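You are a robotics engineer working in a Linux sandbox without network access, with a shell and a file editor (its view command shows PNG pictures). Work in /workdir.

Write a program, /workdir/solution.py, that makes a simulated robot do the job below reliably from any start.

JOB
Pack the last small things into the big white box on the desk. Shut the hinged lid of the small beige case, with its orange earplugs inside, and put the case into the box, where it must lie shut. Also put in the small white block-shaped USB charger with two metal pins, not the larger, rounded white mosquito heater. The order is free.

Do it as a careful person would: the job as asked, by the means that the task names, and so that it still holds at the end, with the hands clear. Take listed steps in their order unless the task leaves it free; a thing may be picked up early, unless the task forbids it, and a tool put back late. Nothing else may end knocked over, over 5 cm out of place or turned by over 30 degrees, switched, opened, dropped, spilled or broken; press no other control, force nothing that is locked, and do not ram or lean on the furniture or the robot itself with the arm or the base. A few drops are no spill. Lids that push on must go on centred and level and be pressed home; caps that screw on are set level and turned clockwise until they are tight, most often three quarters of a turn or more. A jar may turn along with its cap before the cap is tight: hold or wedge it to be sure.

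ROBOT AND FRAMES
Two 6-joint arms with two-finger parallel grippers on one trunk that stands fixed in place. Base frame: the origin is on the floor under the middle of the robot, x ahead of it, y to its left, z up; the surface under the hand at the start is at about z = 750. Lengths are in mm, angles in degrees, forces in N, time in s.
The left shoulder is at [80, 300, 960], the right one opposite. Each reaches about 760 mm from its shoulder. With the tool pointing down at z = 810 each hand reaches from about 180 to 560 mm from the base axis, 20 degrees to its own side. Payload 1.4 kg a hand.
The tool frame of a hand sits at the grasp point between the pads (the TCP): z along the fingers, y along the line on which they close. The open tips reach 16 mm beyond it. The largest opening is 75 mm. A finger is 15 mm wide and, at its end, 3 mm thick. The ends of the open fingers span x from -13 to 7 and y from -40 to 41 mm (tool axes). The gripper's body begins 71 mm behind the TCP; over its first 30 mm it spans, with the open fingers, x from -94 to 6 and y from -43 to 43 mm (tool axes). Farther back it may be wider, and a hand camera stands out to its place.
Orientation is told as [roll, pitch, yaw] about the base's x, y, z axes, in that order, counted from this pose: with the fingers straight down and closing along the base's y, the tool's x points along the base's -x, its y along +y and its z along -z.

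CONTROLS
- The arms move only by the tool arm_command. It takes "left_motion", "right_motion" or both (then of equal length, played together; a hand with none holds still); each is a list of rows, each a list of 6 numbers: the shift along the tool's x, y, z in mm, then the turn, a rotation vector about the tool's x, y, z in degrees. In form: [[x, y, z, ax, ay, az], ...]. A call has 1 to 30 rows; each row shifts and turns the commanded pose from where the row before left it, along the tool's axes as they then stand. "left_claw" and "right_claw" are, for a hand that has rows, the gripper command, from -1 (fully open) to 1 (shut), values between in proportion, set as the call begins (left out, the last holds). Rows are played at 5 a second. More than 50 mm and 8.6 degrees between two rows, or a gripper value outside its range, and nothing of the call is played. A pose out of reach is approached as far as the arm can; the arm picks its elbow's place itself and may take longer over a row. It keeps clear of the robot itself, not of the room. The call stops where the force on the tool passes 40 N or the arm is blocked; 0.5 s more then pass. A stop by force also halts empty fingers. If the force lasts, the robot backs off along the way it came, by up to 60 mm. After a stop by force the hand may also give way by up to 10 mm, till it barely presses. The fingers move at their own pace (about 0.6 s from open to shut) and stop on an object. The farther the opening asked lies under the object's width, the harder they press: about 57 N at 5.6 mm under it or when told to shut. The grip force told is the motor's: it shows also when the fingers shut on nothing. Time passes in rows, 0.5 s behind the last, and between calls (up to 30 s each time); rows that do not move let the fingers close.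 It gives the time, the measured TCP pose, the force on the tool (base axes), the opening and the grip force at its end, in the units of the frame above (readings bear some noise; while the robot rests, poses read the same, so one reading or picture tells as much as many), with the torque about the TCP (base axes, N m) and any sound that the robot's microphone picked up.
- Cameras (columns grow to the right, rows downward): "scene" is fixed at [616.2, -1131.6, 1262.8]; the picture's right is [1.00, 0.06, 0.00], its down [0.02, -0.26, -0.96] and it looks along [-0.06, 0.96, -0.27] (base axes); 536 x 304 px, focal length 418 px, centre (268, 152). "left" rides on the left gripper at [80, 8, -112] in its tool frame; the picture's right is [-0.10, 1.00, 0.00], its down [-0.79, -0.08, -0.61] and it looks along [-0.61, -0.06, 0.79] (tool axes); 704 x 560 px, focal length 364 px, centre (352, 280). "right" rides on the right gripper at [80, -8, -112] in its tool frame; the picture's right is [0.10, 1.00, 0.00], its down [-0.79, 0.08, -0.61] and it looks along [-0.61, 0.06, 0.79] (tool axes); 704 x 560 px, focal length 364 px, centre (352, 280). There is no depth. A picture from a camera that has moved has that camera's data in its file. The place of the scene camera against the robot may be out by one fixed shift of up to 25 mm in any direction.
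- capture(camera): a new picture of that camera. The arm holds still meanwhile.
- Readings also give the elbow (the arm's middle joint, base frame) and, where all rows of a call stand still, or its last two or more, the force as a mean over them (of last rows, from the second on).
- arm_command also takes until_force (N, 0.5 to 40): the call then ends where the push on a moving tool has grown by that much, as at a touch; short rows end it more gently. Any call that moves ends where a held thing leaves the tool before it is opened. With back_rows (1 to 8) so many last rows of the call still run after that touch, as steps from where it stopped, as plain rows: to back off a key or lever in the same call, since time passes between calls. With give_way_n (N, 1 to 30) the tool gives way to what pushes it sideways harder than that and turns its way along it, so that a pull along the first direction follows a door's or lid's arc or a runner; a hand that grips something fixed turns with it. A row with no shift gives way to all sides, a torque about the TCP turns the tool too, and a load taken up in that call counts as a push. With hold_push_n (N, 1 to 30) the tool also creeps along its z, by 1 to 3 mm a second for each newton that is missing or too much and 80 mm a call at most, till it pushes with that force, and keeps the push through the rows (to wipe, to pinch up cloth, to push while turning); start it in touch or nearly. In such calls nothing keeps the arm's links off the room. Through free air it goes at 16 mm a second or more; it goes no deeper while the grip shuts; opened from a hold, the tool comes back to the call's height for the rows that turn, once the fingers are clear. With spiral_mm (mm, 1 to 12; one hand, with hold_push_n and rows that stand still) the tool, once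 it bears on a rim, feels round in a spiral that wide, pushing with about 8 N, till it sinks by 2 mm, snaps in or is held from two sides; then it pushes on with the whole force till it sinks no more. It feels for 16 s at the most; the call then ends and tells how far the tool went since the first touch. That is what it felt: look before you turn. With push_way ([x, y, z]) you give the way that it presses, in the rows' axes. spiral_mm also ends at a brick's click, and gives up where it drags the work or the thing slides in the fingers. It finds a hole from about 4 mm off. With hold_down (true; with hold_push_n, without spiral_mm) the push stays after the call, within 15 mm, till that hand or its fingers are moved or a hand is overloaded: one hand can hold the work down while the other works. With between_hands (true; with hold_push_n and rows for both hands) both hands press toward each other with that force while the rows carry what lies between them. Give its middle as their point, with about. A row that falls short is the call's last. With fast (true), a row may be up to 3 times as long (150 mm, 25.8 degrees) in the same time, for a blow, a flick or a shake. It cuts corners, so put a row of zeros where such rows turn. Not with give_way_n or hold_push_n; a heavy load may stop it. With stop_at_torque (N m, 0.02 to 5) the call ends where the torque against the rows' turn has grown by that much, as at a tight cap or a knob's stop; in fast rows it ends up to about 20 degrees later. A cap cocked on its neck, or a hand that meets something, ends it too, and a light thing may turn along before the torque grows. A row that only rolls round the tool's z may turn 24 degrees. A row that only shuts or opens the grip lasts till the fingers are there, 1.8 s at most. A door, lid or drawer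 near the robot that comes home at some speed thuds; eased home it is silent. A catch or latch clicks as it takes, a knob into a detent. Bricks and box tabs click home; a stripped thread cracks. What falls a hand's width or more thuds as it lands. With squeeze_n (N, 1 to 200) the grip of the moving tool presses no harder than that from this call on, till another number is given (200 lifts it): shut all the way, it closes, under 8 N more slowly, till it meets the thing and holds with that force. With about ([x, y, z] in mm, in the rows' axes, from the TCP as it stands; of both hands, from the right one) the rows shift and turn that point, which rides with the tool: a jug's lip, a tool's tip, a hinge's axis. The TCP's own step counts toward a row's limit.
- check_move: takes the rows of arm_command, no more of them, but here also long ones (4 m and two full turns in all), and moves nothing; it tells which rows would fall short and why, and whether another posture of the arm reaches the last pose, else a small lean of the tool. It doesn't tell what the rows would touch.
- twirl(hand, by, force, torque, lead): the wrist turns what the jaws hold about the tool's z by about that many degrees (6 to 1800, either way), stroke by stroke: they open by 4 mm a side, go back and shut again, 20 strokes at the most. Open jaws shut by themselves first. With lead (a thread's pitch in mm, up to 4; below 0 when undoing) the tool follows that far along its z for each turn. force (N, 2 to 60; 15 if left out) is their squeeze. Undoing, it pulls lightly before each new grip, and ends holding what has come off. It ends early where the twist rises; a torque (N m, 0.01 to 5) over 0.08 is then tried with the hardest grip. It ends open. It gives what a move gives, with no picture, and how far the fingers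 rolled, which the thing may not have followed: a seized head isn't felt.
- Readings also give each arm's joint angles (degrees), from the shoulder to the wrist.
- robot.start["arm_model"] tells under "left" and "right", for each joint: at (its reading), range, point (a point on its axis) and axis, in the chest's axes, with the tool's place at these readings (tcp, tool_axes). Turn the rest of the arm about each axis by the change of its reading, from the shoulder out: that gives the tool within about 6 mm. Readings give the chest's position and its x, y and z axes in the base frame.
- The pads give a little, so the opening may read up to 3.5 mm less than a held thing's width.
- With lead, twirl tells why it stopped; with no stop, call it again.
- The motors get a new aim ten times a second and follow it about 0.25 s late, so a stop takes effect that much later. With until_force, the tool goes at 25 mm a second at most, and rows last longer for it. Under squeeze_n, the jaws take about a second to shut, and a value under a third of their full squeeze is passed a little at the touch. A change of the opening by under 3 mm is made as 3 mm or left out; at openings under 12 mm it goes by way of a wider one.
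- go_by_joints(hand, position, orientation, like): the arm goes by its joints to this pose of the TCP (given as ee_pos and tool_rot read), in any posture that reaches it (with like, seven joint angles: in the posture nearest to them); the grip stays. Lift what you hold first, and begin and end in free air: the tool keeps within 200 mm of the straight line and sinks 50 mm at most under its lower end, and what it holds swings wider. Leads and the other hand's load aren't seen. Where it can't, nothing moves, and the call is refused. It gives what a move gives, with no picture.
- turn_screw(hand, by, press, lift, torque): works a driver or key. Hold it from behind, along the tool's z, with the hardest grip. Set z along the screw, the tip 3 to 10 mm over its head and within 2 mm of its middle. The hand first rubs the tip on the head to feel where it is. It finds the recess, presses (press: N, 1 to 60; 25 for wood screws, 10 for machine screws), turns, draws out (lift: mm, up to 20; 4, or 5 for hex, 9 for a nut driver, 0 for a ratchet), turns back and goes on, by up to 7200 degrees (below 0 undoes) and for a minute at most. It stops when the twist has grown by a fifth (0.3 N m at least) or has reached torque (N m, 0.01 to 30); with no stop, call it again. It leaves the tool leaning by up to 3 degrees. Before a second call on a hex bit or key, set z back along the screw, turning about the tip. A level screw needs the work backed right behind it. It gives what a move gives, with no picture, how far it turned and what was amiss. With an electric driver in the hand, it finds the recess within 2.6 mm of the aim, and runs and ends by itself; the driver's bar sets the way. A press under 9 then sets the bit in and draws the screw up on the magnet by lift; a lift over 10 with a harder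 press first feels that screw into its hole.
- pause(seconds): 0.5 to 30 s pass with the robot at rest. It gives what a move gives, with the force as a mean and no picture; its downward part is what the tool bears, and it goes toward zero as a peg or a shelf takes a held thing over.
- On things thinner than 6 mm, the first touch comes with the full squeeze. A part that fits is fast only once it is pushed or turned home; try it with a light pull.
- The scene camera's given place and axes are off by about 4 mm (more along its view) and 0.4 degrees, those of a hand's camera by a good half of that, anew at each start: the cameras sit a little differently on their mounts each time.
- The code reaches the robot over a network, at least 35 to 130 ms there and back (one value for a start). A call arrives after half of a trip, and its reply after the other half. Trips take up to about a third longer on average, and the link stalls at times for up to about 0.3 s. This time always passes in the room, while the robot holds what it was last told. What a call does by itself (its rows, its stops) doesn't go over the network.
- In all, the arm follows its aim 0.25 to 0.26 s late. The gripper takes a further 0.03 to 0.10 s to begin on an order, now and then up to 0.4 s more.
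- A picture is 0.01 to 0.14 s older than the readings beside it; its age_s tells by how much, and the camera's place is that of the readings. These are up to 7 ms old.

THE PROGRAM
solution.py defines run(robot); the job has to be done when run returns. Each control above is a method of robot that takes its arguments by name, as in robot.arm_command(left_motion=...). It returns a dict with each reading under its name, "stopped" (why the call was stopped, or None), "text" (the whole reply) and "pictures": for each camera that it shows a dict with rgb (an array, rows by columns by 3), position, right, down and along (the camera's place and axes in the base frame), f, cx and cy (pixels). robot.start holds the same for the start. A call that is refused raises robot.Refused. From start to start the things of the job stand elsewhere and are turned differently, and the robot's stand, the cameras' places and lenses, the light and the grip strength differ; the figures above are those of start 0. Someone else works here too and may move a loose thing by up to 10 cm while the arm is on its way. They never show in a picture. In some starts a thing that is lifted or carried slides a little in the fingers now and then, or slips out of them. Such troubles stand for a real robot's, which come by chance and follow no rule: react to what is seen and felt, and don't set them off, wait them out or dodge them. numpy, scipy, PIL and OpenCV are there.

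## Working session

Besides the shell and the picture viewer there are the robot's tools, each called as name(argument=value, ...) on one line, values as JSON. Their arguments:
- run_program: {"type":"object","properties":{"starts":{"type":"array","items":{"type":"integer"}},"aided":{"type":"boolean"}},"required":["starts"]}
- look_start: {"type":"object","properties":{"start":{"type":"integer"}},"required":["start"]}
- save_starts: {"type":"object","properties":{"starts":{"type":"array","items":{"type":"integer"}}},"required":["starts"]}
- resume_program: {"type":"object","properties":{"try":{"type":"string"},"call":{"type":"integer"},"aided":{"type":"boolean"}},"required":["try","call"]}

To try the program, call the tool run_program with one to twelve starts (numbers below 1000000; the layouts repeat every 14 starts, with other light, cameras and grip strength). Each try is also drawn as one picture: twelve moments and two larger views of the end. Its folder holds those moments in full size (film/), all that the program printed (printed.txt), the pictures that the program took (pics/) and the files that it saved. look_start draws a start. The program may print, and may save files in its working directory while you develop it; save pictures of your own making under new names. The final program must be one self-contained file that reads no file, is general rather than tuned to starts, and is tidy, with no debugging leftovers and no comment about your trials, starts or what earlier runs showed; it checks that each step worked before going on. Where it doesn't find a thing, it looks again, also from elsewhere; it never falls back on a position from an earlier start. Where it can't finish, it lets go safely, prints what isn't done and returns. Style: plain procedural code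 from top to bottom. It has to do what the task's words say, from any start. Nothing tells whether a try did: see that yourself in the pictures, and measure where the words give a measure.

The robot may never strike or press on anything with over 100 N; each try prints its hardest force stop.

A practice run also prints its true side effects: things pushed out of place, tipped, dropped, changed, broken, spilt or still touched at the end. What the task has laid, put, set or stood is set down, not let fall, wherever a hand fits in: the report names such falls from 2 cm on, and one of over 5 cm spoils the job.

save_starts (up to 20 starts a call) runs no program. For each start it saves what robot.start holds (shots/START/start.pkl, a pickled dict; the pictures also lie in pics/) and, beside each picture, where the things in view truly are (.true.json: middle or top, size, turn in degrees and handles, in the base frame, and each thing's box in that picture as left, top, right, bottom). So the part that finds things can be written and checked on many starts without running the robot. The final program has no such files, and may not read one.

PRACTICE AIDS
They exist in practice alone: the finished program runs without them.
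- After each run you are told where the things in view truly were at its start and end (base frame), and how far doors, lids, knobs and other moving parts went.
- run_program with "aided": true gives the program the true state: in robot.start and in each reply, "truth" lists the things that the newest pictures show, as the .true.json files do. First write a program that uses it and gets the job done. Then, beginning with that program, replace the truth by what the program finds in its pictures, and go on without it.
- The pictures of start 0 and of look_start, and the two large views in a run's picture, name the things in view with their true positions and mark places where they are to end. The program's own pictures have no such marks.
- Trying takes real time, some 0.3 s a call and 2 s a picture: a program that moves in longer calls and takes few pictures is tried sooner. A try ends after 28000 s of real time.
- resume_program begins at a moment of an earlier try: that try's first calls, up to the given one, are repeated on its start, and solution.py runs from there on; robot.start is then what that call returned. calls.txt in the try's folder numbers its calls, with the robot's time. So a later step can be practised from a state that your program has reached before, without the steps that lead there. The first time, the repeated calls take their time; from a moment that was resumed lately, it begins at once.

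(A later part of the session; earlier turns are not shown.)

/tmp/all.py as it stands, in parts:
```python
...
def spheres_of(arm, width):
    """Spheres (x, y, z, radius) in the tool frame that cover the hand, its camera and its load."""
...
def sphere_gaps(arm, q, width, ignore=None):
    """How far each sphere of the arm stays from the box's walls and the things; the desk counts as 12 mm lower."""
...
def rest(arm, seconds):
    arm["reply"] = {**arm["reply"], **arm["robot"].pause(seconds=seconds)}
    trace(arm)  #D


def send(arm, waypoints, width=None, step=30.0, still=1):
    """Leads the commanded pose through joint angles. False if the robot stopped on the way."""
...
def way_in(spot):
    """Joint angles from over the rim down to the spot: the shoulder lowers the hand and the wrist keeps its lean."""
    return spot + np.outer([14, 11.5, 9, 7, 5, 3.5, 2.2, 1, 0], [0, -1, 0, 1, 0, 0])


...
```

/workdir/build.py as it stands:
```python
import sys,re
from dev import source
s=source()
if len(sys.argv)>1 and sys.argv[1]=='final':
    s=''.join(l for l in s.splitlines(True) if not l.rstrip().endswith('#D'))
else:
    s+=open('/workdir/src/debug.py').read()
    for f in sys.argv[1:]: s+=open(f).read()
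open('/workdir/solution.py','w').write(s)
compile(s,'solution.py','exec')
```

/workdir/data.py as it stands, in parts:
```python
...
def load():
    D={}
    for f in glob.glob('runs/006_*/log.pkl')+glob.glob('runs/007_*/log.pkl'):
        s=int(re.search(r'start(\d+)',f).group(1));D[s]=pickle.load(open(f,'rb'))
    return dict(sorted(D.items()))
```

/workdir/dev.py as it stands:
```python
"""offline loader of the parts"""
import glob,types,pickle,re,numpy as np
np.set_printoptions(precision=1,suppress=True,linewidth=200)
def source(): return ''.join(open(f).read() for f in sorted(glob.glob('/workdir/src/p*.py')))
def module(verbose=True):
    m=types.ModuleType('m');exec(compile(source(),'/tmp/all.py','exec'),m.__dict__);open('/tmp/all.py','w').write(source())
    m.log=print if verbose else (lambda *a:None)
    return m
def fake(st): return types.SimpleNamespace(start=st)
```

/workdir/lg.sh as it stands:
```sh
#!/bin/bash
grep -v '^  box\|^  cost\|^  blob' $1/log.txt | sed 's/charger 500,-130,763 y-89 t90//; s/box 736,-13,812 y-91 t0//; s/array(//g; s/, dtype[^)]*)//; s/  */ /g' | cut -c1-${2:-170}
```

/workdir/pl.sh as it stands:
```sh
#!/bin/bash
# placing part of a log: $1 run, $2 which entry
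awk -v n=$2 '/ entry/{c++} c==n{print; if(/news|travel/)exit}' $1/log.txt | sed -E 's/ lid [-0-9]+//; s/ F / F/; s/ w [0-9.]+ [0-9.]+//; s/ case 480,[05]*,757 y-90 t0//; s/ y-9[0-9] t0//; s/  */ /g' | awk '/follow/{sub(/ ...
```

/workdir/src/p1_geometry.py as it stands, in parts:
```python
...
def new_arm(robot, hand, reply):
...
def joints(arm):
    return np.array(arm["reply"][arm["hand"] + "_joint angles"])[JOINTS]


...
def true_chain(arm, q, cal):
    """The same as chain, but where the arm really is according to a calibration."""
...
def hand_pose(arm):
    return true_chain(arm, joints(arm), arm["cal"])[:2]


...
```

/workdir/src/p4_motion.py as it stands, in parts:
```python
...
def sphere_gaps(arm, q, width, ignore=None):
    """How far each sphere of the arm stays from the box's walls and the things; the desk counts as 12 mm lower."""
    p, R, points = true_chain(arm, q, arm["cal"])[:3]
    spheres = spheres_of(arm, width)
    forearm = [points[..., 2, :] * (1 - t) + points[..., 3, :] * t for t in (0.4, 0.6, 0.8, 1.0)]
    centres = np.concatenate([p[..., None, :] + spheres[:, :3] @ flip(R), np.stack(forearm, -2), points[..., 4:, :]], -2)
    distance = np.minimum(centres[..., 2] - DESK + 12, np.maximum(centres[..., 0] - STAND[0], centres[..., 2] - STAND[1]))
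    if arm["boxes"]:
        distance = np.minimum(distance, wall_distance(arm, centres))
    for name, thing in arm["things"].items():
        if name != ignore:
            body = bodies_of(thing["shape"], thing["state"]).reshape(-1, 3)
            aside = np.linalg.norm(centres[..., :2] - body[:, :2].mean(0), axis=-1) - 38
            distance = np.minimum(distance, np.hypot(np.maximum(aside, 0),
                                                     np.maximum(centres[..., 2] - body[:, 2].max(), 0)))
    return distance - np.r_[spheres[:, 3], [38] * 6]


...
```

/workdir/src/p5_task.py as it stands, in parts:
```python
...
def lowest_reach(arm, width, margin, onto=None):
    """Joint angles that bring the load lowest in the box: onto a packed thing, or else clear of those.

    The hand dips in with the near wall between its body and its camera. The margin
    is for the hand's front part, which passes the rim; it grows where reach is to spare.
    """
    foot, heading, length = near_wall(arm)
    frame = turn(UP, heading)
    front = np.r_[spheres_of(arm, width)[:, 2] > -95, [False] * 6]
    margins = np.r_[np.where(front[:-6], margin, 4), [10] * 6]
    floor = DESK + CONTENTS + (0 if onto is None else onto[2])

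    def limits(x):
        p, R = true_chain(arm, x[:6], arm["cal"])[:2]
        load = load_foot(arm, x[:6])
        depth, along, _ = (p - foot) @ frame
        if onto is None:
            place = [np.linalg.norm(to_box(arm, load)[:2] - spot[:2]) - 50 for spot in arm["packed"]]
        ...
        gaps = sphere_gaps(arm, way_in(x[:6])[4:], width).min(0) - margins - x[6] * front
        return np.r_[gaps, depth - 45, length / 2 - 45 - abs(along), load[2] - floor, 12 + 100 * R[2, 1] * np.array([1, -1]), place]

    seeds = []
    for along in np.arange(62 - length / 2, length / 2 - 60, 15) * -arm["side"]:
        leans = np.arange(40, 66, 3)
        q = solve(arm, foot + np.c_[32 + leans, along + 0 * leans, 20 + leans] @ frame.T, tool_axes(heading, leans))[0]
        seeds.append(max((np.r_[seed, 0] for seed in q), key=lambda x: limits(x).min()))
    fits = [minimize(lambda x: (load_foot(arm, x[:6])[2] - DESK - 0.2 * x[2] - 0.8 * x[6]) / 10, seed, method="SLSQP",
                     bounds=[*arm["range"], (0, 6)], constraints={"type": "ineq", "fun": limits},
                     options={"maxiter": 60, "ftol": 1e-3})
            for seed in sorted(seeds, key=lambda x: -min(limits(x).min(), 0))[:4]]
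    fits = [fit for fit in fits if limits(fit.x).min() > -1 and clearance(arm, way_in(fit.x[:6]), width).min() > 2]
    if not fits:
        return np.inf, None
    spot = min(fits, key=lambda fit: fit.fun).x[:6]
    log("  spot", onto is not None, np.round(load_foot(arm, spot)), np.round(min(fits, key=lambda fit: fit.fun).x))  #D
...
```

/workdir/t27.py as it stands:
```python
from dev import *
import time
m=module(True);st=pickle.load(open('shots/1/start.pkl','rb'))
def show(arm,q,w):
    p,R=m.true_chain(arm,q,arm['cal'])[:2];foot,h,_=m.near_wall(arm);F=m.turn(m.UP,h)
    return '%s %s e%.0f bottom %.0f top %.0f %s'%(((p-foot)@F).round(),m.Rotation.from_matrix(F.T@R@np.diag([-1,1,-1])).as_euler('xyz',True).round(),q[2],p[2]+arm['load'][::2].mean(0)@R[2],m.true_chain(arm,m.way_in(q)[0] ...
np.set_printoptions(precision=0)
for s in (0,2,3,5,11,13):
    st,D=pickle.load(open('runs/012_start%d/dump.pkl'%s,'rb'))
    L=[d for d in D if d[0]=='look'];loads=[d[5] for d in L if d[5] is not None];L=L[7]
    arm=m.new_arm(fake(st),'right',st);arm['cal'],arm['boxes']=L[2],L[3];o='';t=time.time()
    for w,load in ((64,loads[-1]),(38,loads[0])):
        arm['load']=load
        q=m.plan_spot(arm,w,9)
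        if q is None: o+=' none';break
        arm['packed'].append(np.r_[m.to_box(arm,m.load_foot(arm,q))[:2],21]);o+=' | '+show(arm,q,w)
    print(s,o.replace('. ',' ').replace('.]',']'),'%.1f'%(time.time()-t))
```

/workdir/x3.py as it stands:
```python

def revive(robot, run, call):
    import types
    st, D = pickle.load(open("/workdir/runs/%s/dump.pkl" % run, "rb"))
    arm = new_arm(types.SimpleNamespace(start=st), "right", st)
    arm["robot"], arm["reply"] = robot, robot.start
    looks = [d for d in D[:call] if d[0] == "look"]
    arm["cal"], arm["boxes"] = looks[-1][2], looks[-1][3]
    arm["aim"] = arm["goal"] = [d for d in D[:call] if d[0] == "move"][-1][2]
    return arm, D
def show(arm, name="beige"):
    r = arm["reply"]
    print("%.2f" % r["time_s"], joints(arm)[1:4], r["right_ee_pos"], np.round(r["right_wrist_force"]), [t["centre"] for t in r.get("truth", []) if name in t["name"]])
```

```bash
cd /workdir; sed -i 's/- 0.8 \* x\[6\]/- 0.25 * x[6]/' src/p5_task.py; cat > t28.py <<'E'
from dev import *
m=module(False)
for s in (0,3,5,11,13):
    st,D=pickle.load(open('runs/012_start%d/dump.pkl'%s,'rb'))
    L=[d for d in D if d[0]=='look'];loads=[d[5] for d in L if d[5] is not None];L=L[7]
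    arm=m.new_arm(fake(st),'right',st);arm['cal'],arm['boxes']=L[2],L[3];arm['load']=loads[-1];o=[]
    for e,mg in ((28,9),(28,6),(28,13),(22,9),(16,9)):
        arm['range'][2,0]=e
        o.append(m.lowest_reach(arm,64,mg)[0]+772)
    print(s,np.round(o), arm['range'].T if s==0 else '')
E
python3 t28.py; cat runs/012_start3/printed.txt | head; python3 - <<'E'
import json
d=json.load(open('/workdir/shots/1/pics/000_scene.true.json')) if False else None
import glob
for f in glob.glob('/workdir/shots/1/**/*.true.json',recursive=True)[:1]:
    print(f)
import pickle
st,D=pickle.load(open('/workdir/runs/012_start3/dump.pkl','rb'))
seen={}
for d in D:
    if d[0]=='move':
        for t in d[3].get('truth',[]):
            seen.setdefault(t['name'],t)
for n,t in seen.items(): print(n,t.get('centre'),t.get('size'),t.get('yaw'))
E
```

```text
0 [774. 773. 775. 773. 773.] [[-146.  -86.   16.  -86.    4. -116.]
 [ 171.  116.  173.   86.  176.  116.]]
3 [790. 788. 793. 788. 788.] 
5 [787. 785. 790. 785. 785.] 
11 [796. 793. 799. 794. 794.] 
13 [792. 790. 795. 790. 790.] 
Not done: []
/workdir/shots/1/pics/000_scene.true.json
earplug case lid [508.0, 50.0, 785.0] None None
beige earplug case [480.0, 50.0, 757.0] [52.0, 40.0, 15.0] -90.0
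big white box [736.0, -13.0, 812.0] [303.0, 228.0, 125.0] -91.0
white usb charger [500.0, -130.0, 763.0] [26.0, 28.0, 52.0] -89.0
orange earplug [474.0, 50.0, 759.0] [8.0, 8.0, 24.0] 0.0
white carton of cotton pads [668.0, 122.0, 762.0] [26.0, 75.0, 19.0] -91.0
cap of the shampoo tube [722.0, 21.0, 767.0] [23.0, 23.0, 17.0] -92.0
flat white carton of floss [733.0, 121.0, 758.0] [26.0, 53.0, 10.0] -91.0
thick white supply flex [614.0, 612.0, 738.0] None None
slim white toothbrush carton [739.0, 53.0, 762.0] [30.0, 216.0, 19.0] -91.0
white tube of shampoo [779.0, 19.0, 760.0] [32.0, 22.0, 113.0] -92.0
broad white shoe cloth carton [735.0, -136.0, 762.0] [48.0, 216.0, 19.0] -91.0
brown bottle of toner [801.0, -96.0, 765.0] [24.0, 24.0, 66.0] 89.0
brown bottle of hair oil [808.0, -61.0, 765.0] [24.0, 24.0, 66.0] -92.0
white carton of cotton buds [813.0, 85.0, 765.0] [28.0, 66.0, 25.0] -91.0
cap of the toner bottle [833.0, -96.0, 765.0] [20.0, 20.0, 18.0] 89.0
black comb [726.0, -2.0, 755.0] [24.0, 188.0, 4.0] -95.0
cap of the hair oil bottle [776.0, -60.0, 765.0] [20.0, 20.0, 18.0] -92.0
white tube of body lotion [690.0, -95.0, 760.0] [32.0, 22.0, 105.0] -91.0
pale pouch with a shower cap [686.0, -49.0, 759.0] None None
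small phone plug of the cream cable [865.0, -128.0, 753.0] [11.0, 6.0, 32.0] 153.0
flat usb plug of the long grey cable [884.0, -72.0, 754.0] [16.0, 8.0, 39.0] 83.0
white carton of thread [806.0, 119.0, 762.0] [26.0, 86.0, 19.0] -91.0
flat usb plug of the cream cable [872.0, 23.0, 754.0] [16.0, 8.0, 39.0] 164.0
cap of the body lotion tube [637.0, -95.0, 767.0] [23.0, 23.0, 17.0] -91.0
output plug of pack two [922.0, -144.0, 755.0] [9.0, 9.0, 40.0] 113.0
small yellow pack of plasters [834.0, -18.0, 759.0] [34.0, 22.0, 12.0] -93.0
charging jack of pack one [848.0, 221.0, 756.0] [11.0, 11.0, 35.0] -78.0
red switch of the socket block [280.0, 655.0, 778.0] None None
blue battery pack one [923.0, -13.0, 761.0] [103.0, 66.0, 23.0] -97.0
```

```bash
cd /workdir; cat > t28.py <<'E'
from dev import *
m=module(False)
for s in (3,11):
    st,D=pickle.load(open('runs/012_start%d/dump.pkl'%s,'rb'))
    L=[d for d in D if d[0]=='look'];loads=[d[5] for d in L if d[5] is not None];L=L[7]
    arm=m.new_arm(fake(st),'right',st);arm['cal'],arm['boxes']=L[2],L[3];arm['load']=loads[-1];o=[]
    q=m.lowest_reach(arm,64,9)[1]
    g=m.sphere_gaps(arm,m.way_in(q)[4:],64);S=m.spheres_of(arm,64)
    print(q,arm['load'][::2].mean(0))
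    for k in np.argsort(g.min(0))[:14]: print(k,S[k] if k<len(S) else 'arm',g[:,k])
    p,R,pts,_=m.true_chain(arm,q,arm['cal']);print(pts.round(),p.round(),arm['boxes'])
E
python3 t28.py
```

```text
[ 20.3  79.5  28.   23.2 101.4  10.5] [ 7.   1.8 17.8]
26 [  2.  39. -81.   4.] [26.8 15.5  9.   9.   9.6]
96 [-57. -44. -59.  11.] [43.  30.9 21.1 13.4  9. ]
95 [ -4. -44. -59.  11.] [11.2  9.2  9.7 10.1 10.3]
24 [  2.  26. -81.   4.] [25.7 14.8  9.3  9.8 10.4]
22 [  2.  13. -81.   4.] [24.6 14.2  9.9 10.6 11.2]
167 arm [53.8 40.6 29.2 18.7 10. ]
20 [  2.   0. -81.   4.] [23.5 13.8 10.6 11.4 12. ]
18 [  2. -13. -81.   4.] [22.6 13.5 11.4 12.3 12.8]
116 [   0.    -2.8 -124.     4. ] [51.8 38.7 27.7 18.1 11.4]
115 [  -3.    -2.6 -124.     4. ] [53.5 40.3 29.1 19.  11.5]
117 [   3.   -3. -124.    4.] [50.2 37.3 26.6 17.6 11.9]
114 [  -6.    -2.5 -124.     4. ] [55.3 42.  30.6 20.3 12.2]
1 [ -44.    0. -108.   29.] [50.9 38.7 28.4 19.3 12.2]
16 [  2. -26. -81.   4.] [21.7 13.3 12.2 13.1 13.6]
[[  60. -301.  918.]
 [  79. -294.  959.]
 [ 322. -204. 1008.]
 [ 558. -117.  992.]
 [ 635.  -88.  975.]
 [ 639.  -92.  922.]] [711. -74. 806.] [array([742.6,   1.7,  -0. ])]
[ 20.1  80.   28.   22.8 103.4  13.3] [ 4.8  1.2 17.8]
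26 [  2.  39. -81.   4.] [27.3 16.   9.2  9.   9.7]
95 [ -4. -44. -59.  11.] [11.9  9.   9.4  9.8 10. ]
96 [-57. -44. -59.  11.] [45.5 33.3 23.1 14.6  9. ]
22 [  2.  13. -81.   4.] [24.7 14.   9.   9.7 10.4]
24 [  2.  26. -81.   4.] [26.  15.   9.   9.4 10. ]
20 [  2.   0. -81.   4.] [23.4 13.2  9.2 10.1 10.8]
18 [  2. -13. -81.   4.] [22.2 12.4  9.5 10.5 11.1]
16 [  2. -26. -81.   4.] [21.  11.7  9.9 10.8 11.5]
167 arm [53.8 40.7 29.3 18.8 10. ]
14 [  2. -39. -81.   4.] [19.9 11.2 10.2 11.2 11.9]
94 [-47.8 -42.  -47.3  10. ] [34.7 23.7 15.7 11.2 10.8]
1 [ -44.    0. -108.   29.] [50.8 38.5 28.  18.6 11.1]
0 [ -44.    0. -100.   29.] [47.8 36.  26.2 17.7 11.2]
2 [ -44.    0. -116.   29.] [54.5 41.8 30.8 20.8 12.6]
[[  57. -300.  911.]
 [  75. -293.  953.]
 [ 319. -204. 1002.]
 [ 556. -118.  989.]
 [ 633.  -90.  975.]
 [ 639.  -95.  923.]] [717. -81. 810.] [array([748.6,  -3.2,  -0.7])]
```

```bash
cd /workdir; python3 - <<'E'
s=open('src/p4_motion.py').read()
s=s.replace('np.stack(forearm, -2), points[..., 4:, :]], -2)','np.stack(forearm + [points[..., 4, :]], -2)], -2)').replace('[38] * 6]','[38] * 5]')
open('src/p4_motion.py','w').write(s)
s=open('src/p5_task.py').read()
s=s.replace('[False] * 6]','[False] * 5]').replace('np.r_[np.where(front[:-6], margin, 4), [10] * 6]','np.where(front, margin, margin - 2)')
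open('src/p5_task.py','w').write(s)
E
python3 t27.py | grep -v spot; python3 build.py
```

```text
0  | [ 75 -81  41] [  3 -43  -1] e32 bottom 772 top 913 [35 28 20 15  9] | [ 79 -29  45] [ 10 -46  -6] e28 bottom 773 top 918 [29 30 33 24 13] 2.1
2  | [ 75 -75  42] [  9 -43  -5] e47 bottom 772 top 909 [34 28 21 15 10] | [ 81 -27  48] [ 11 -49  -6] e44 bottom 772 top 917 [33 36 35 25 14] 1.9
3  | [ 83 -75  50] [ 11 -50  -5] e28 bottom 783 top 922 [45 36 26 18 11] | [ 85 -75  63] [ 12 -54  -9] e40 bottom 793 top 933 [47 44 43 33 20] 2.3
5  | [ 81 -75  48] [ 11 -49  -6] e28 bottom 780 top 920 [45 35 26 18 12] | [ 84 -78  65] [ 11 -51  -8] e35 bottom 793 top 936 [42 37 39 35 24] 2.5
11  | [ 86 -75  54] [ 12 -53  -5] e28 bottom 790 top 926 [48 39 28 19 11] | [ 89 -78  64] [ 13 -57  -8] e40 bottom 793 top 934 [51 49 41 32 20] 2.3
13  | [ 85 -75  53] [ 11 -53  -5] e28 bottom 786 top 924 [47 38 27 18 11] | [ 85 -77  65] [ 12 -55  -9] e39 bottom 793 top 934 [48 46 42 33 20] 2.4
```

run_program(starts=[2,11,13,3,20,22], aided=true)

```text
start 2: the program ran to its end; ended at 252 s after 139 calls; force stops 3, the hardest at 40 N; side effects: none; picture: runs/018_start2/film.png
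truly, at the start (base frame, mm): earplug case lid middle [508.0, 50.0, 785.0], turned to 100.0 degrees (shut 0.0, open 115.0); beige earplug case middle [480.0, 50.0, 757.0], turned -90.0 degrees; big white box middle [736.0, -13.0, 812.0], turned -91.0 degrees; white usb charger middle [500.0, -130.0, 763.0], turned -89.0 degrees; orange earplug middle [474.0, 50.0, 759.0], turned 0.0 degrees; orange earplug middle [486.0, 50.0, 759.0], turned -179.0 degrees; white carton of cotton pads middle [668.0, 122.0, 762.0], turned -91.0 degrees; flat white carton of floss middle [733.0, 121.0, 758.0], turned -91.0 degrees; thick white supply flex middle [614.0, 612.0, 738.0]
truly, at the end (base frame, mm): earplug case lid middle [698.0, -84.0, 783.0], turned to -0.0 degrees (shut 0.0, open 115.0); beige earplug case middle [696.0, -88.0, 774.0], turned -96.0 degrees; big white box middle [736.0, -13.0, 812.0], turned -91.0 degrees; white carton of cotton pads middle [668.0, 122.0, 762.0], turned -91.0 degrees; orange earplug middle [695.0, -73.0, 769.0], turned 99.0 degrees; orange earplug middle [708.0, -81.0, 770.0], turned 137.0 degrees; flat white carton of floss middle [733.0, 121.0, 758.0], turned -91.0 degrees; thick white supply flex middle [614.0, 612.0, 738.0]
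truly, parts that move: earplug case lid turns from 0 (shut) to 115 (open) degrees: 100 at the start, -0 to 100 on the way, -0 at the end
t164 stopped in row 2 (right hand): the force on the tool passed its limit at 40 N (the readings are from after the stop); the commanded pose is now the me
t210 stopped (right hand): the force on the tool passed its limit at 40 N (the readings are from after the stop); the commanded pose is now the measured on
t241 stopped in row 4 (right hand): the force on the tool passed its limit at 40 N (the readings are from after the stop); the commanded pose is now the me
Not done: []

start 11: the program ran to its end; ended at 216 s after 119 calls; force stops 0; side effects: beige earplug case was let fall 2 cm into its place; picture: runs/018_start11/film.png
truly, at the start (base frame, mm): earplug case lid middle [508.0, 50.0, 785.0], turned to 100.0 degrees (shut 0.0, open 115.0); beige earplug case middle [480.0, 50.0, 757.0], turned -90.0 degrees; big white box middle [736.0, -13.0, 812.0], turned -91.0 degrees; white usb charger middle [500.0, -130.0, 763.0], turned -89.0 degrees; orange earplug middle [474.0, 50.0, 759.0], turned 0.0 degrees; orange earplug middle [486.0, 50.0, 759.0], turned -179.0 degrees; white carton of cotton pads middle [668.0, 122.0, 762.0], turned -91.0 degrees; flat white carton of floss middle [733.0, 121.0, 758.0], turned -91.0 degrees; thick white supply flex middle [614.0, 612.0, 738.0]; slim white toothbrush carton middle [739.0, 53.0, 762.0], turned -91.0 degrees; cap of the shampoo tube middle [722.0, 21.0, 767.0], turned -92.0 degrees
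truly, at the end (base frame, mm): earplug case lid middle [715.0, -86.0, 783.0], turned to -0.0 degrees (shut 0.0, open 115.0); beige earplug case middle [715.0, -89.0, 773.0], turned -76.0 degrees; big white box middle [736.0, -13.0, 812.0], turned -91.0 degrees; white usb charger middle [748.0, -32.0, 773.0], turned 85.0 degrees; white carton of cotton pads middle [668.0, 122.0, 762.0], turned -91.0 degrees; orange earplug middle [706.0, -82.0, 773.0], turned 27.0 degrees; pale pouch with a shower cap middle [683.0, -45.0, 763.0]; flat white carton of floss middle [733.0, 121.0, 758.0], turned -91.0 degrees; orange earplug middle [722.0, -79.0, 771.0], turned -155.0 degrees; thick white supply flex middle [614.0, 612.0, 738.0]; slim white toothbrush carton middle [739.0, 53.0, 762.0], turned -91.0 degrees; cap of the shampoo tube middle [722.0, 21.0, 767.0], turned -92.0 degrees
truly, parts that move: earplug case lid turns from 0 (shut) to 115 (open) degrees: 100 at the start, -0 to 100 on the way, -0 at the end
Not done: []

start 13: the program ran to its end; ended at 201 s after 115 calls; force stops 0; side effects: beige earplug case was let fall 3 cm into its place; picture: runs/018_start13/film.png
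truly, at the start (base frame, mm): earplug case lid middle [508.0, 50.0, 785.0], turned to 100.0 degrees (shut 0.0, open 115.0); beige earplug case middle [480.0, 50.0, 757.0], turned -90.0 degrees; big white box middle [736.0, -13.0, 812.0], turned -91.0 degrees; white usb charger middle [500.0, -130.0, 763.0], turned -89.0 degrees; orange earplug middle [474.0, 50.0, 759.0], turned 0.0 degrees; orange earplug middle [486.0, 50.0, 759.0], turned -179.0 degrees; white carton of cotton pads middle [668.0, 122.0, 762.0], turned -91.0 degrees; flat white carton of floss middle [733.0, 121.0, 758.0], turned -91.0 degrees; thick white supply flex middle [614.0, 612.0, 738.0]; pale pouch with a shower cap middle [686.0, -49.0, 759.0]; slim white toothbrush carton middle [739.0, 53.0, 762.0], turned -91.0 degrees; cap of the shampoo tube middle [722.0, 21.0, 767.0], turned -92.0 degrees
truly, at the end (base frame, mm): earplug case lid middle [731.0, -85.0, 776.0], turned to -0.0 degrees (shut 0.0, open 115.0); beige earplug case middle [729.0, -85.0, 766.0], turned -89.0 degrees; big white box middle [736.0, -13.0, 812.0], turned -91.0 degrees; white carton of cotton pads middle [668.0, 122.0, 762.0], turned -91.0 degrees; flat white carton of floss middle [733.0, 121.0, 758.0], turned -91.0 degrees; pale pouch with a shower cap middle [686.0, -50.0, 759.0]; thick white supply flex middle [614.0, 612.0, 738.0]; orange earplug middle [740.0, -93.0, 765.0], turned -4.0 degrees; orange earplug middle [736.0, -79.0, 766.0], turned 156.0 degrees; slim white toothbrush carton middle [739.0, 53.0, 762.0], turned -91.0 degrees; cap of the shampoo tube middle [722.0, 21.0, 767.0], turned -92.0 degrees
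truly, parts that move: earplug case lid turns from 0 (shut) to 115 (open) degrees: 100 at the start, -0 to 100 on the way, -0 at the end
Not done: []

start 3: the program ran to its end; ended at 194 s after 114 calls; force stops 0; side effects: none; picture: runs/018_start3/film.png
truly, at the start (base frame, mm): earplug case lid middle [508.0, 50.0, 785.0], turned to 100.0 degrees (shut 0.0, open 115.0); beige earplug case middle [480.0, 50.0, 757.0], turned -90.0 degrees; big white box middle [736.0, -13.0, 812.0], turned -91.0 degrees; white usb charger middle [500.0, -130.0, 763.0], turned -89.0 degrees; orange earplug middle [474.0, 50.0, 759.0], turned 0.0 degrees; orange earplug middle [486.0, 50.0, 759.0], turned -179.0 degrees; white carton of cotton pads middle [668.0, 122.0, 762.0], turned -91.0 degrees; flat white carton of floss middle [733.0, 121.0, 758.0], turned -91.0 degrees; thick white supply flex middle [614.0, 612.0, 738.0]; slim white toothbrush carton middle [739.0, 53.0, 762.0], turned -91.0 degrees; cap of the shampoo tube middle [722.0, 21.0, 767.0], turned -92.0 degrees
truly, at the end (base frame, mm): earplug case lid middle [728.0, -85.0, 776.0], turned to -0.0 degrees (shut 0.0, open 115.0); beige earplug case middle [726.0, -85.0, 766.0], turned -87.0 degrees; big white box middle [736.0, -13.0, 812.0], turned -91.0 degrees; white carton of cotton pads middle [668.0, 122.0, 762.0], turned -91.0 degrees; flat white carton of floss middle [733.0, 121.0, 758.0], turned -91.0 degrees; thick white supply flex middle [614.0, 612.0, 738.0]; orange earplug middle [737.0, -90.0, 765.0], turned 167.0 degrees; orange earplug middle [734.0, -76.0, 766.0], turned 179.0 degrees; slim white toothbrush carton middle [739.0, 53.0, 762.0], turned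 -91.0 degrees; cap of the shampoo tube middle [722.0, 21.0, 767.0], turned -92.0 degrees
truly, parts that move: earplug case lid turns from 0 (shut) to 115 (open) degrees: 100 at the start, -0 to 100 on the way, -0 at the end
Not done: []

start 20: the program ran to its end; ended at 215 s after 118 calls; force stops 0; side effects: none; picture: runs/018_start20/film.png
truly, at the start (base frame, mm): earplug case lid middle [508.0, 50.0, 785.0], turned to 100.0 degrees (shut 0.0, open 115.0); beige earplug case middle [480.0, 50.0, 757.0], turned -90.0 degrees; big white box middle [736.0, -13.0, 812.0], turned -91.0 degrees; white usb charger middle [500.0, -130.0, 763.0], turned -89.0 degrees; orange earplug middle [474.0, 50.0, 759.0], turned 0.0 degrees; orange earplug middle [486.0, 50.0, 759.0], turned -179.0 degrees; white carton of cotton pads middle [668.0, 122.0, 762.0], turned -91.0 degrees; flat white carton of floss middle [733.0, 121.0, 758.0], turned -91.0 degrees; pale pouch with a shower cap middle [686.0, -49.0, 759.0]; thick white supply flex middle [614.0, 612.0, 738.0]; slim white toothbrush carton middle [739.0, 53.0, 762.0], turned -91.0 degrees; cap of the shampoo tube middle [722.0, 21.0, 767.0], turned -92.0 degrees
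truly, at the end (base frame, mm): earplug case lid middle [729.0, -83.0, 776.0], turned to -0.0 degrees (shut 0.0, open 115.0); beige earplug case middle [726.0, -84.0, 766.0], turned -92.0 degrees; big white box middle [736.0, -13.0, 812.0], turned -91.0 degrees; white carton of cotton pads middle [668.0, 122.0, 762.0], turned -91.0 degrees; flat white carton of floss middle [733.0, 121.0, 758.0], turned -91.0 degrees; thick white supply flex middle [614.0, 612.0, 738.0]; pale pouch with a shower cap middle [687.0, -41.0, 759.0]; orange earplug middle [730.0, -75.0, 766.0], turned -178.0 degrees; orange earplug middle [738.0, -76.0, 764.0], turned 177.0 degrees; slim white toothbrush carton middle [739.0, 53.0, 762.0], turned -91.0 degrees; cap of the shampoo tube middle [722.0, 21.0, 767.0], turned -92.0 degrees
truly, parts that move: earplug case lid turns from 0 (shut) to 115 (open) degrees: 100 at the start, -0 to 100 on the way, -0 at the end; red switch of the socket block turns from -12 (shut) to 12 (open) degrees: -12 at the start, -12 to -12 on the way, -12 at the end
Not done: []

start 22: the program ran to its end; ended at 216 s after 117 calls; force stops 0; side effects: none; picture: runs/018_start22/film.png
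truly, at the start (base frame, mm): earplug case lid middle [508.0, 50.0, 785.0], turned to 100.0 degrees (shut 0.0, open 115.0); beige earplug case middle [480.0, 50.0, 757.0], turned -90.0 degrees; big white box middle [736.0, -13.0, 812.0], turned -91.0 degrees; white usb charger middle [500.0, -130.0, 763.0], turned -89.0 degrees; orange earplug middle [474.0, 50.0, 759.0], turned 0.0 degrees; orange earplug middle [486.0, 50.0, 759.0], turned -179.0 degrees; cap of the body lotion tube middle [637.0, -95.0, 767.0], turned -91.0 degrees; white tube of body lotion middle [690.0, -95.0, 760.0], turned -91.0 degrees; broad white shoe cloth carton middle [735.0, -136.0, 762.0], turned -91.0 degrees; pale pouch with a shower cap middle [686.0, -49.0, 759.0]; thick white supply flex middle [614.0, 612.0, 738.0]; cap of the shampoo tube middle [722.0, 21.0, 767.0], turned -92.0 degrees
truly, at the end (base frame, mm): earplug case lid middle [712.0, -86.0, 784.0], turned to -0.0 degrees (shut 0.0, open 115.0); beige earplug case middle [712.0, -89.0, 774.0], turned -88.0 degrees; big white box middle [736.0, -13.0, 812.0], turned -91.0 degrees; white usb charger middle [723.0, -88.0, 801.0], turned 87.0 degrees; cap of the body lotion tube middle [637.0, -95.0, 767.0], turned -90.0 degrees; white tube of body lotion middle [690.0, -95.0, 760.0], turned -90.0 degrees; broad white shoe cloth carton middle [735.0, -136.0, 762.0], turned -91.0 degrees; orange earplug middle [709.0, -78.0, 773.0], turned 46.0 degrees; pale pouch with a shower cap middle [687.0, -50.0, 759.0]; thick white supply flex middle [614.0, 612.0, 738.0]; orange earplug middle [723.0, -79.0, 773.0], turned 167.0 degrees; cap of the shampoo tube middle [722.0, 21.0, 767.0], turned -92.0 degrees
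truly, parts that move: earplug case lid turns from 0 (shut) to 115 (open) degrees: 100 at the start, -0 to 100 on the way, -0 at the end
Not done: []
```

```bash
cd /workdir; ./pl.sh runs/018_start2 1 | cut -c1-200; ./lg.sh runs/018_start2 | grep -n 'stopped\|news\|entry\|down\|spot' | cut -c1-220
```

```text
 entry [[648.0, -107.0, 909.0], [667.0, -99.0, 833.0], [673.0, -96.0, 790.0]] [31. 25. 19. 13. 9. 9. 9. 9. 7.] [20. 74. 35. 23. 99. 18.]
 >57 t98 [ 655. -105.4 892.8] F[5. 2. 1.] case 676,-100,879 y-90 t5 box 736,-13,812 charger 500,-130,763 y-89 t90  follow [ 0.7 -0.8 4.7]
 >58 t100 [ 660.8 -103. 872.4] F[-11. -4. -2.] case 682,-98,860 y-90 t5 box 736,-13,812 charger 500,-130,763 y-89 t90  follow [ 1. -0.8 5.4]
 >59 t102 [ 664.4 -100.3 852.9] F[-10. -4. -2.] case 685,-97,841 y-90 t5 box 736,-13,812 charger 500,-130,763 y-89 t90  follow [0.7 0.3 2.9]
 >60 t103 [ 668.1 -100.8 832. ] F[6. 2. 1.] case 686,-97,820 y-90 t5 box 736,-13,812 charger 500,-130,763 y-89 t90  follow [ 1.2 -1.7 -0.9]
 >61 t105 [668.7 -99.2 822. ] F[-10. -4. -1.] case 687,-96,810 y-90 t5 box 736,-13,812 charger 500,-130,763 y-89 t90  follow [-0.4 -1.1 2. ]
 >62 t106 [671.2 -97. 811.8] F[ 2. -1. 1.] case 689,-96,800 y-90 t5 box 736,-13,812 charger 500,-130,763 y-89 t90  follow [0.6 0.4 3. ]
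 >63 t107 [671. -98.8 795.7] F[-3. -1. -1.] case 689,-96,785 y-90 t5 box 736,-13,812 charger 500,-130,763 y-89 t90  follow [-0.8 -2.1 -2.7]
 >64 t109 [672.4 -96.2 792.4] F[-9. -4. 1.] case 690,-95,782 y-90 t5 box 736,-13,812 charger 500,-130,763 y-89 t90  follow [-0.4 0.1 2.6]
 >65 t110 [672.4 -96.2 792.4] F[-9. -5. -0.] case 690,-95,782 y-90 t5 box 736,-13,812 charger 500,-130,763 y-89 t90  down True [672.4 -96.2 792.4] 9.3
 >66 t112 [673.4 -95.8 789.3] F[-2. -0. 1.] case 694,-89,775 y-97 t26 box 736,-13,812 charger 500,-130,763 y-89 t90  >67 t113 [672.3 -96.6 799.6] F[14. 5. -0.] case 695,-88,774 y-99 t24 box 736,-13,81
 >68 t114 [670.9 -96.3 803.9] F[-0. 0. -2.] case 695,-88,774 y-99 t24 box 736,-13,812 charger 500,-130,763 y-89 t90  follow [ 0.2 1. -4.9]
 >69 t116 [671.2 -97.7 822.4] F[ 3. 1. -2.] case 695,-88,774 y-99 t24 box 736,-13,812 charger 500,-130,763 y-89 t90  follow [2.2 0.4 2.3]
 >70 t117 [668.3 -98.7 840.1] F[ 7. 3. -0.] case 695,-88,774 y-99 t24 box 736,-13,812 charger 500,-130,763 y-89 t90  follow [1.4 0.4 7.1]
 >71 t118 [ 661.7 -101.6 850.9] F[ 3. 2. -2.] case 695,-88,774 y-99 t24 box 736,-13,812 charger 500,-130,763 y-89 t90  follow [-2. -1. 0.8]
 >72 t119 [ 662.2 -100.8 871.1] F[ 6. 2. -0.] case 695,-88,774 y-99 t24 box 736,-13,812 charger 500,-130,763 y-89 t90  follow [2.3 1.4 4.1]
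 >73 t121 [ 653.1 -104.5 880.9] F[ 6. 2. -0.] case 695,-88,774 y-99 t24 box 736,-13,812 charger 500,-130,763 y-89 t90  follow [-1.2 0. -7.2]
 >74 t122 [ 647.9 -106.9 908.4] F[7. 3. 0.] case 695,-88,774 y-99 t24 box 736,-13,812 charger 500,-130,763 y-89 t90  follow [-0. 0.3 -0.5]
 travel hop 3 3.0 29.0 [646. -65. 929.]
88: spot False [674. -95. 772.] [20. 71. 41. 19. 99. 18. 0.]
97: spot False [680. -94. 772.] [20. 74. 35. 23. 99. 18. 0.]
102: entry [[648.0, -107.0, 909.0], [667.0, -99.0, 833.0], [673.0, -96.0, 790.0]] [31. 25. 19. 13. 9. 9. 9. 9. 7.] [20. 74. 35. 23. 99. 18.]
120: down True [672.4 -96.2 792.4] 9.3
141: news 2480 0
163: spot False [688. -44. 772.] [ 24. 77. 31. 19. 104. 22. 0.]
172: spot False [688. -44. 772.] [ 25. 77. 30. 19. 104. 22. 0.]
174: >94 t164 [642.1 -62.1 886.5] F [ 6. 3. -1.] w 27.5 31.3 lid -0 case 695,-88,774 y-99 t24 charger 667,-59,875 y-107 t92 {'stops so far': '1, the hardest at 40 N'} stopped
204: spot False [686. -44. 773.] [ 24. 78. 28. 21. 104. 22. 0.]
211: >115 t210 [663.2 -57.8 941.6] F [ 2. 0. -2.] w 27.5 31.6 lid -0 case 695,-88,774 y-99 t24 charger 665,-67,849 y-66 t89 {'stops so far': '2, the hardest at 40 N'} stopped
213: spot False [686. -44. 773.] [ 24. 78. 28. 21. 104. 22. 0.]
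218: entry [[656.0, -58.0, 918.0], [673.0, -49.0, 839.0], [677.0, -46.0, 794.0]] [29. 30. 33. 25. 14. 9. 9. 10. 7.] [ 24. 78. 28. 21. 104. 22.]
236: down True [674.3 -47.3 792.8] 1.9
252: >136 t241 [647.1 -61.2 884.2] F [14. 7. 1.] w 37.7 0.1 lid -0 case 696,-88,774 y-96 t24 charger 707,-40,778 y174 t100 {'stops so far': '3, the hardest at 40 N'} stopped 
256: news 1964 0
```

View /workdir/runs/018_start2/film.png

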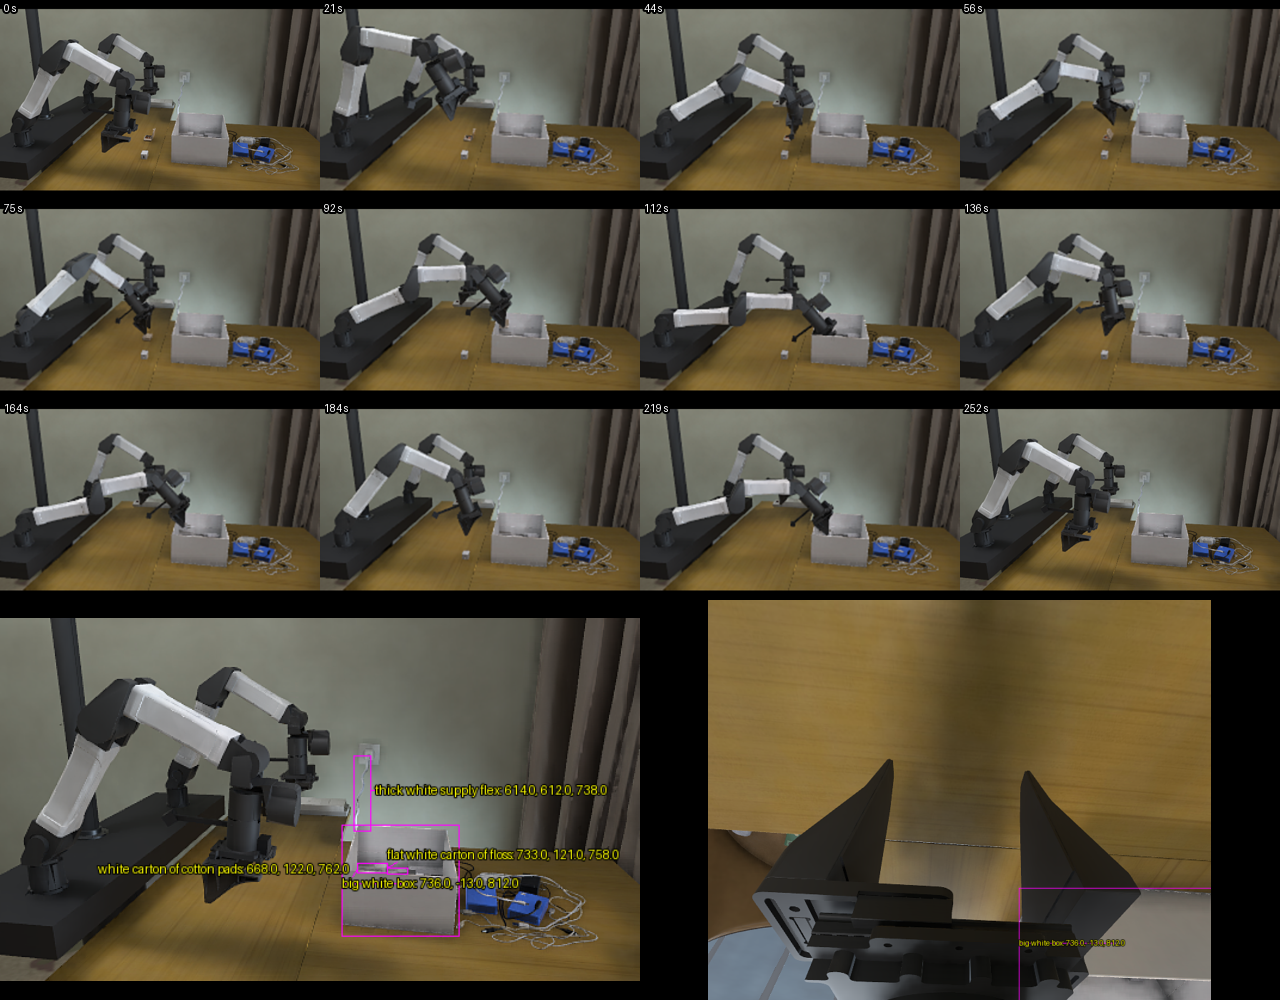

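```bash
cd /workdir; cat > t24.py <<'E'
from dev import *
import sys
st,D=pickle.load(open(sys.argv[1]+'/dump.pkl','rb'))
for a in sys.argv[2:]:
  a,b=map(int,a.split('-'))
  for i in range(a-1,b):
    d=D[i]
    if d[0]=='move':
        r=d[3];print(i+1,'t%.1f'%r['time_s'],'aim',d[2],'q',np.array(r['right_joint angles']),'F',np.round(r['right_wrist_force']),[t['centre'] for t in r.get('truth',[]) if 'usb charger' in t['name']],(r['stopped'] or '')[:60])
  print()
E
python3 t24.py runs/018_start2 89-96 111-118 126-137; sed -n '89,96p;111,116p' runs/018_start2/calls.txt | cut -c1-200
```

```text
89 t157.2 aim [ 29.2  38.3  63.7  31.7 104.8  27.4] q [ 29.1  37.6   0.   64.3  31.5 104.8  27.1] F [-5. -4. -2.] [[594.0, -48.0, 948.0]] 
91 t159.8 aim [ 24.4  61.9  30.3  34.9 103.5  21.4] q [ 24.7  60.5   0.   31.6  33.4 103.8  21.8] F [-14.  -6.  -4.] [[658.0, -62.0, 852.0]] 
92 t161.4 aim [ 24.4  61.9  30.3  34.9 103.5  21.4] q [ 24.7  60.8   0.   31.5  34.2 103.8  21.8] F [-14.  -6.  -3.] [[672.0, -56.0, 905.0]] 
94 t163.9 aim [ 24.4  63.9  30.   32.5 103.5  21.4] q [ 24.7  63.9   0.   32.9  35.3 103.8  21.9] F [ 6.  3. -1.] [[667.0, -59.0, 875.0]] stopped in row 2 (right hand): the force on the tool passed 
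95 t170.3 aim [ 10.6  38.4  90.1  37.   49.9 -77.1] q [ 10.6  36.    0.   90.9  34.9  49.4 -76.9] F [-6.  0. -1.] [[505.0, -130.0, 830.0]] 
96 t171.5 aim [ 10.9  39.6  89.4  38.1  50.7 -76.7] q [ 10.7  37.3   0.   90.1  36.   49.8 -76.8] F [-2. -1.  0.] [[503.0, -131.0, 823.0]] 

111 t205.0 aim [ 29.1  38.8  62.6  33.  104.5  27.6] q [ 28.5  38.5   0.   62.4  33.6 103.7  27.4] F [-3. -3. -1.] [[596.0, -52.0, 949.0]] 
112 t206.6 aim [ 29.1  38.8  62.6  33.  104.5  27.6] q [ 28.5  38.5   0.   62.4  33.6 103.7  27.4] F [-4. -2. -1.] [[596.0, -52.0, 949.0]] 
114 t209.2 aim [ 24.3  62.9  27.6  36.9 103.3  21.5] q [ 24.2  64.5   0.   23.   38.6 103.1  22.1] F [-10.  -4.   3.] [[655.0, -67.0, 852.0]] 
115 t210.5 aim [ 24.3  62.9  27.6  36.9 103.3  21.5] q [ 24.4  61.4   0.   29.9  31.6 104.   21.2] F [ 2.  0. -2.] [[665.0, -67.0, 849.0]] stopped (right hand): the force on the tool passed its limit
117 t213.8 aim [ 24.4  64.8  27.6  35.  103.8  21.6] q [ 24.4  64.4   0.   32.7  36.5 103.9  21.7] F [6. 2. 2.] [[666.0, -66.0, 871.0]] 
118 t215.3 aim [ 24.4  64.8  27.6  35.  103.8  21.6] q [ 24.4  64.4   0.   32.7  36.5 103.9  21.7] F [5. 2. 1.] [[666.0, -66.0, 870.0]] 

126 t226.8 aim [ 24.5  78.2  26.2  15.6 103.   21.5] q [ 24.5  72.    0.   42.1  10.8 103.4  21.6] F [1. 0. 1.] [[710.0, -43.0, 790.0]] 
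127 t228.4 aim [ 24.5  78.2  26.2  15.6 103.   21.5] q [ 24.5  72.    0.   42.1  10.8 103.4  21.6] F [1. 0. 1.] [[710.0, -43.0, 790.0]] 
128 t229.9 aim [ 24.5  78.2  26.2  15.6 103.   21.5] q [ 24.5  71.9   0.   42.3  10.8 103.4  21.6] F [-2. -1.  0.] [[707.0, -41.0, 778.0]] 
129 t231.3 aim [ 24.5  75.9  26.2  17.7 103.   21.5] q [ 24.5  70.8   0.   40.   14.2 103.4  21.6] F [-8. -3. -1.] [[707.0, -40.0, 778.0]] 
130 t232.3 aim [ 24.5  75.4  26.2  18.8 103.   21.5] q [ 24.4  71.2   0.   41.1  14.7 103.4  21.6] F [-5. -2. -2.] [[707.0, -40.0, 778.0]] 
131 t233.5 aim [ 24.5  73.8  26.2  20.1 103.   21.4] q [ 24.5  70.3   0.   39.3  17.2 103.4  21.6] F [-3. -1. -2.] [[707.0, -40.0, 778.0]] 
132 t234.9 aim [ 24.5  72.   26.2  21.5 103.   21.4] q [ 24.5  69.3   0.   37.6  19.4 103.4  21.6] F [-7. -3. -1.] [[707.0, -40.0, 778.0]] 
133 t236.2 aim [ 24.5  69.8  26.2  23.5 103.   21.5] q [ 24.5  68.    0.   35.   22.8 103.4  21.6] F [-6. -3. -1.] [[707.0, -40.0, 778.0]] 
134 t237.6 aim [ 24.5  67.7  26.2  25.6 103.1  21.5] q [ 24.5  66.5   0.   35.2  24.6 103.4  21.6] F [-1. -0. -2.] [[707.0, -40.0, 778.0]] 
135 t239.2 aim [ 24.5  64.9  26.2  28.3 103.1  21.5] q [ 24.6  64.8   0.   31.7  30.1 103.5  21.7] F [4. 2. 0.] [[707.0, -40.0, 778.0]] 
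136 t240.7 aim [ 24.4  62.4  26.2  30.7 103.1  21.6] q [ 24.5  63.7   0.   34.5  32.4 103.5  21.7] F [14.  7.  1.] [[707.0, -40.0, 778.0]] stopped in row 4 (right hand): the force on the tool passed 
137 t246.3 aim [ 25.7  48.1  61.7  21.9  86.7 -94.2] q [ 25.4  46.4   0.   61.6  21.9  86.7 -94.1] F [-6. -2. -1.] [[707.0, -40.0, 778.0]] 

89 157.2 s pause
90 157.3 s capture
91 159.8 s arm_command
92 161.4 s pause
93 161.5 s capture
94 163.9 s arm_command
95 170.3 s arm_command
96 171.5 s arm_command
111 205.0 s arm_command
112 206.6 s pause
113 206.7 s capture
114 209.2 s arm_command
115 210.5 s pause
116 210.6 s capture
```

```bash
cd /workdir; cat > x4.py <<'E'

def main(robot):
    arm, D = revive(robot, "018_start2", 90)
    arm["load"] = D[89][5]
    a = np.array([29.2, 30.3, 63.7, 39.7, 104.8, 27.4])
    def dev():
        r = arm["reply"]; p, R = hand_pose(arm)
        c = [t["centre"] for t in r["truth"] if "usb charger" in t["name"]]
        return "%d/%d" % (joints(arm)[2], (c[0][2] - (p + R @ arm["load"].mean(0))[2]) if c else 999) + ("!" if r["stopped"] else "")
    print(np.round(arm["cal"], 1))
    for e, n in ((30, 5), (30, 14), (36, 4), (42, 3), (24, 20), (30, 5)):
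        send(arm, [a]); rest(arm, 1.0)
        b = np.array([24.4, 54 - (e - 30) / 2, e, 42.9 - (e - 30) / 2, 103.5, 21.4])
        send(arm, np.linspace(arm["aim"], b, n + 1)[1:], step=45)
        o = [dev()]
        for k in range(7):
            rest(arm, 0.5); o.append(dev())
            if arm["reply"]["stopped"]: arm["aim"] = joints(arm)
        print(e, n, " ".join(o))
E
python3 build.py x3.py x4.py
```

```text
(no output)
```

resume_program(try="018_start2", call=90, aided=true)

```text
start 2: the program ran to its end; ended at 237 s after 60 calls; force stops 1, the hardest at 40 N; side effects: usb charger is still touched; picture: runs/019_start2/film.png
truly, at the start (base frame, mm): earplug case lid middle [508.0, 50.0, 785.0], turned to 100.0 degrees (shut 0.0, open 115.0); beige earplug case middle [480.0, 50.0, 757.0], turned -90.0 degrees; big white box middle [736.0, -13.0, 812.0], turned -91.0 degrees; white usb charger middle [500.0, -130.0, 763.0], turned -89.0 degrees; orange earplug middle [474.0, 50.0, 759.0], turned 0.0 degrees; orange earplug middle [486.0, 50.0, 759.0], turned -179.0 degrees; white carton of cotton pads middle [668.0, 122.0, 762.0], turned -91.0 degrees; flat white carton of floss middle [733.0, 121.0, 758.0], turned -91.0 degrees; thick white supply flex middle [614.0, 612.0, 738.0]
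truly, at the end (base frame, mm): earplug case lid middle [696.0, -84.0, 783.0], turned to -0.0 degrees (shut 0.0, open 115.0); beige earplug case middle [695.0, -88.0, 774.0], turned -99.0 degrees; big white box middle [736.0, -13.0, 812.0], turned -91.0 degrees; white usb charger middle [658.0, -64.0, 1021.0], turned -139.0 degrees; orange earplug middle [694.0, -72.0, 769.0], turned 96.0 degrees; orange earplug middle [706.0, -81.0, 771.0], turned 135.0 degrees; white carton of cotton pads middle [668.0, 122.0, 762.0], turned -91.0 degrees; flat white carton of floss middle [733.0, 121.0, 758.0], turned -91.0 degrees; white carton of cotton buds middle [812.0, 85.0, 765.0], turned -91.0 degrees; white carton of thread middle [805.0, 119.0, 762.0], turned -91.0 degrees; flat usb plug of the long grey cable middle [884.0, -72.0, 754.0], turned 83.0 degrees; blue battery pack one middle [923.0, -13.0, 761.0], turned -97.0 degrees; output plug of pack two middle [922.0, -144.0, 755.0], turned 113.0 degrees; thick white supply flex middle [614.0, 612.0, 738.0]; output plug of pack one middle [829.0, 178.0, 755.0], turned 110.0 degrees; output lead of pack two middle [973.0, -38.0, 753.0]
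truly, parts that move: earplug case lid turns from 0 (shut) to 115 (open) degrees: 100 at the start, -0 to 100 on the way, -0 at the end
[ 0.   2.8 -2.9  8.5  0.4  0.3 -0.7 -0.4 -0.6 -0.8 -0.2 -0.1 -0.1  0.3  0.6 -0.2 -0.  -0.1  0.2  0.2 -0.   0.1 -0.1 -0.   3.7  1.2 -0.9]
30 5 33/-51 33/-28 32/-2 32/-2 32/-2 32/-1 32/-1 32/-1
30 14 30/-51 30/-7 30/-4 30/-4 30/-4 30/-4 30/-4 30/-4
36 4 37/-41 38/-1 37/-1 37/-1 37/-1 37/-1 37/-2 37/-2
42 3 44/-1 44/-1 44/-1 44/-1 44/-1 44/-1 44/-1 44/0
t217 stopped in row 21 (right hand): the force on the tool passed its limit at 40 N (the readings are from after the stop); the commanded pose is now the m
24 20 31/-39! 31/-8 31/-8 31/-8 31/-8 31/-8 31/-7 31/-8
30 5 31/-45 30/-44 30/-3 30/-2 30/-2 30/-2 30/-2 30/-3
```

```bash
cd /workdir; cat > x4.py <<'E'

def main(robot):
    arm, D = revive(robot, "018_start2", 90)
    arm["load"] = D[89][5]
    def pose(e): return np.array([24.4, 52 - (e - 30) / 2, e, 44.9 - (e - 30) / 2, 103.5, 21.4])
    def cz(r):
        c = [t["centre"] for t in r["truth"] if "usb charger" in t["name"]]
        return c[0] if c else [0, 0, 0]
    def dev():
        r = arm["reply"]; p, R = hand_pose(arm)
        if r["stopped"]: arm["aim"] = joints(arm)
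        return "%.0f/%d" % (joints(arm)[2], cz(r)[2] - (p + R @ arm["load"].mean(0))[2]) + ("!" if r["stopped"] else "")
    send(arm, [pose(44)]); rest(arm, 1.0)
    o = []
    for e in (41, 38, 35, 32, 29, 32, 35, 38, 41, 44):
        send(arm, np.linspace(arm["aim"], pose(e), 4)[1:], still=0); o.append(dev()); rest(arm, 0.5); o.append(dev() + ",")
    print(*o)
    send(arm, np.linspace(arm["aim"], pose(29), 30)[1:], still=0); print(dev()); rest(arm, 1.0); print(dev())
    send(arm, [pose(44)]); rest(arm, 1.0)
    send(arm, np.linspace(arm["aim"], pose(29), 3)[1:], still=0); print(dev(), "%.2f" % arm["reply"]["time_s"], cz(arm["reply"]))
    o = []
    for k in range(14):
        r = robot.capture(camera="scene"); o.append("%d,%d" % (cz(r)[0], cz(r)[2]))
    rest(arm, 0.5); print(*o, dev(), "%.2f" % arm["reply"]["time_s"])
E
python3 build.py x3.py x4.py
```

```text
(no output)
```

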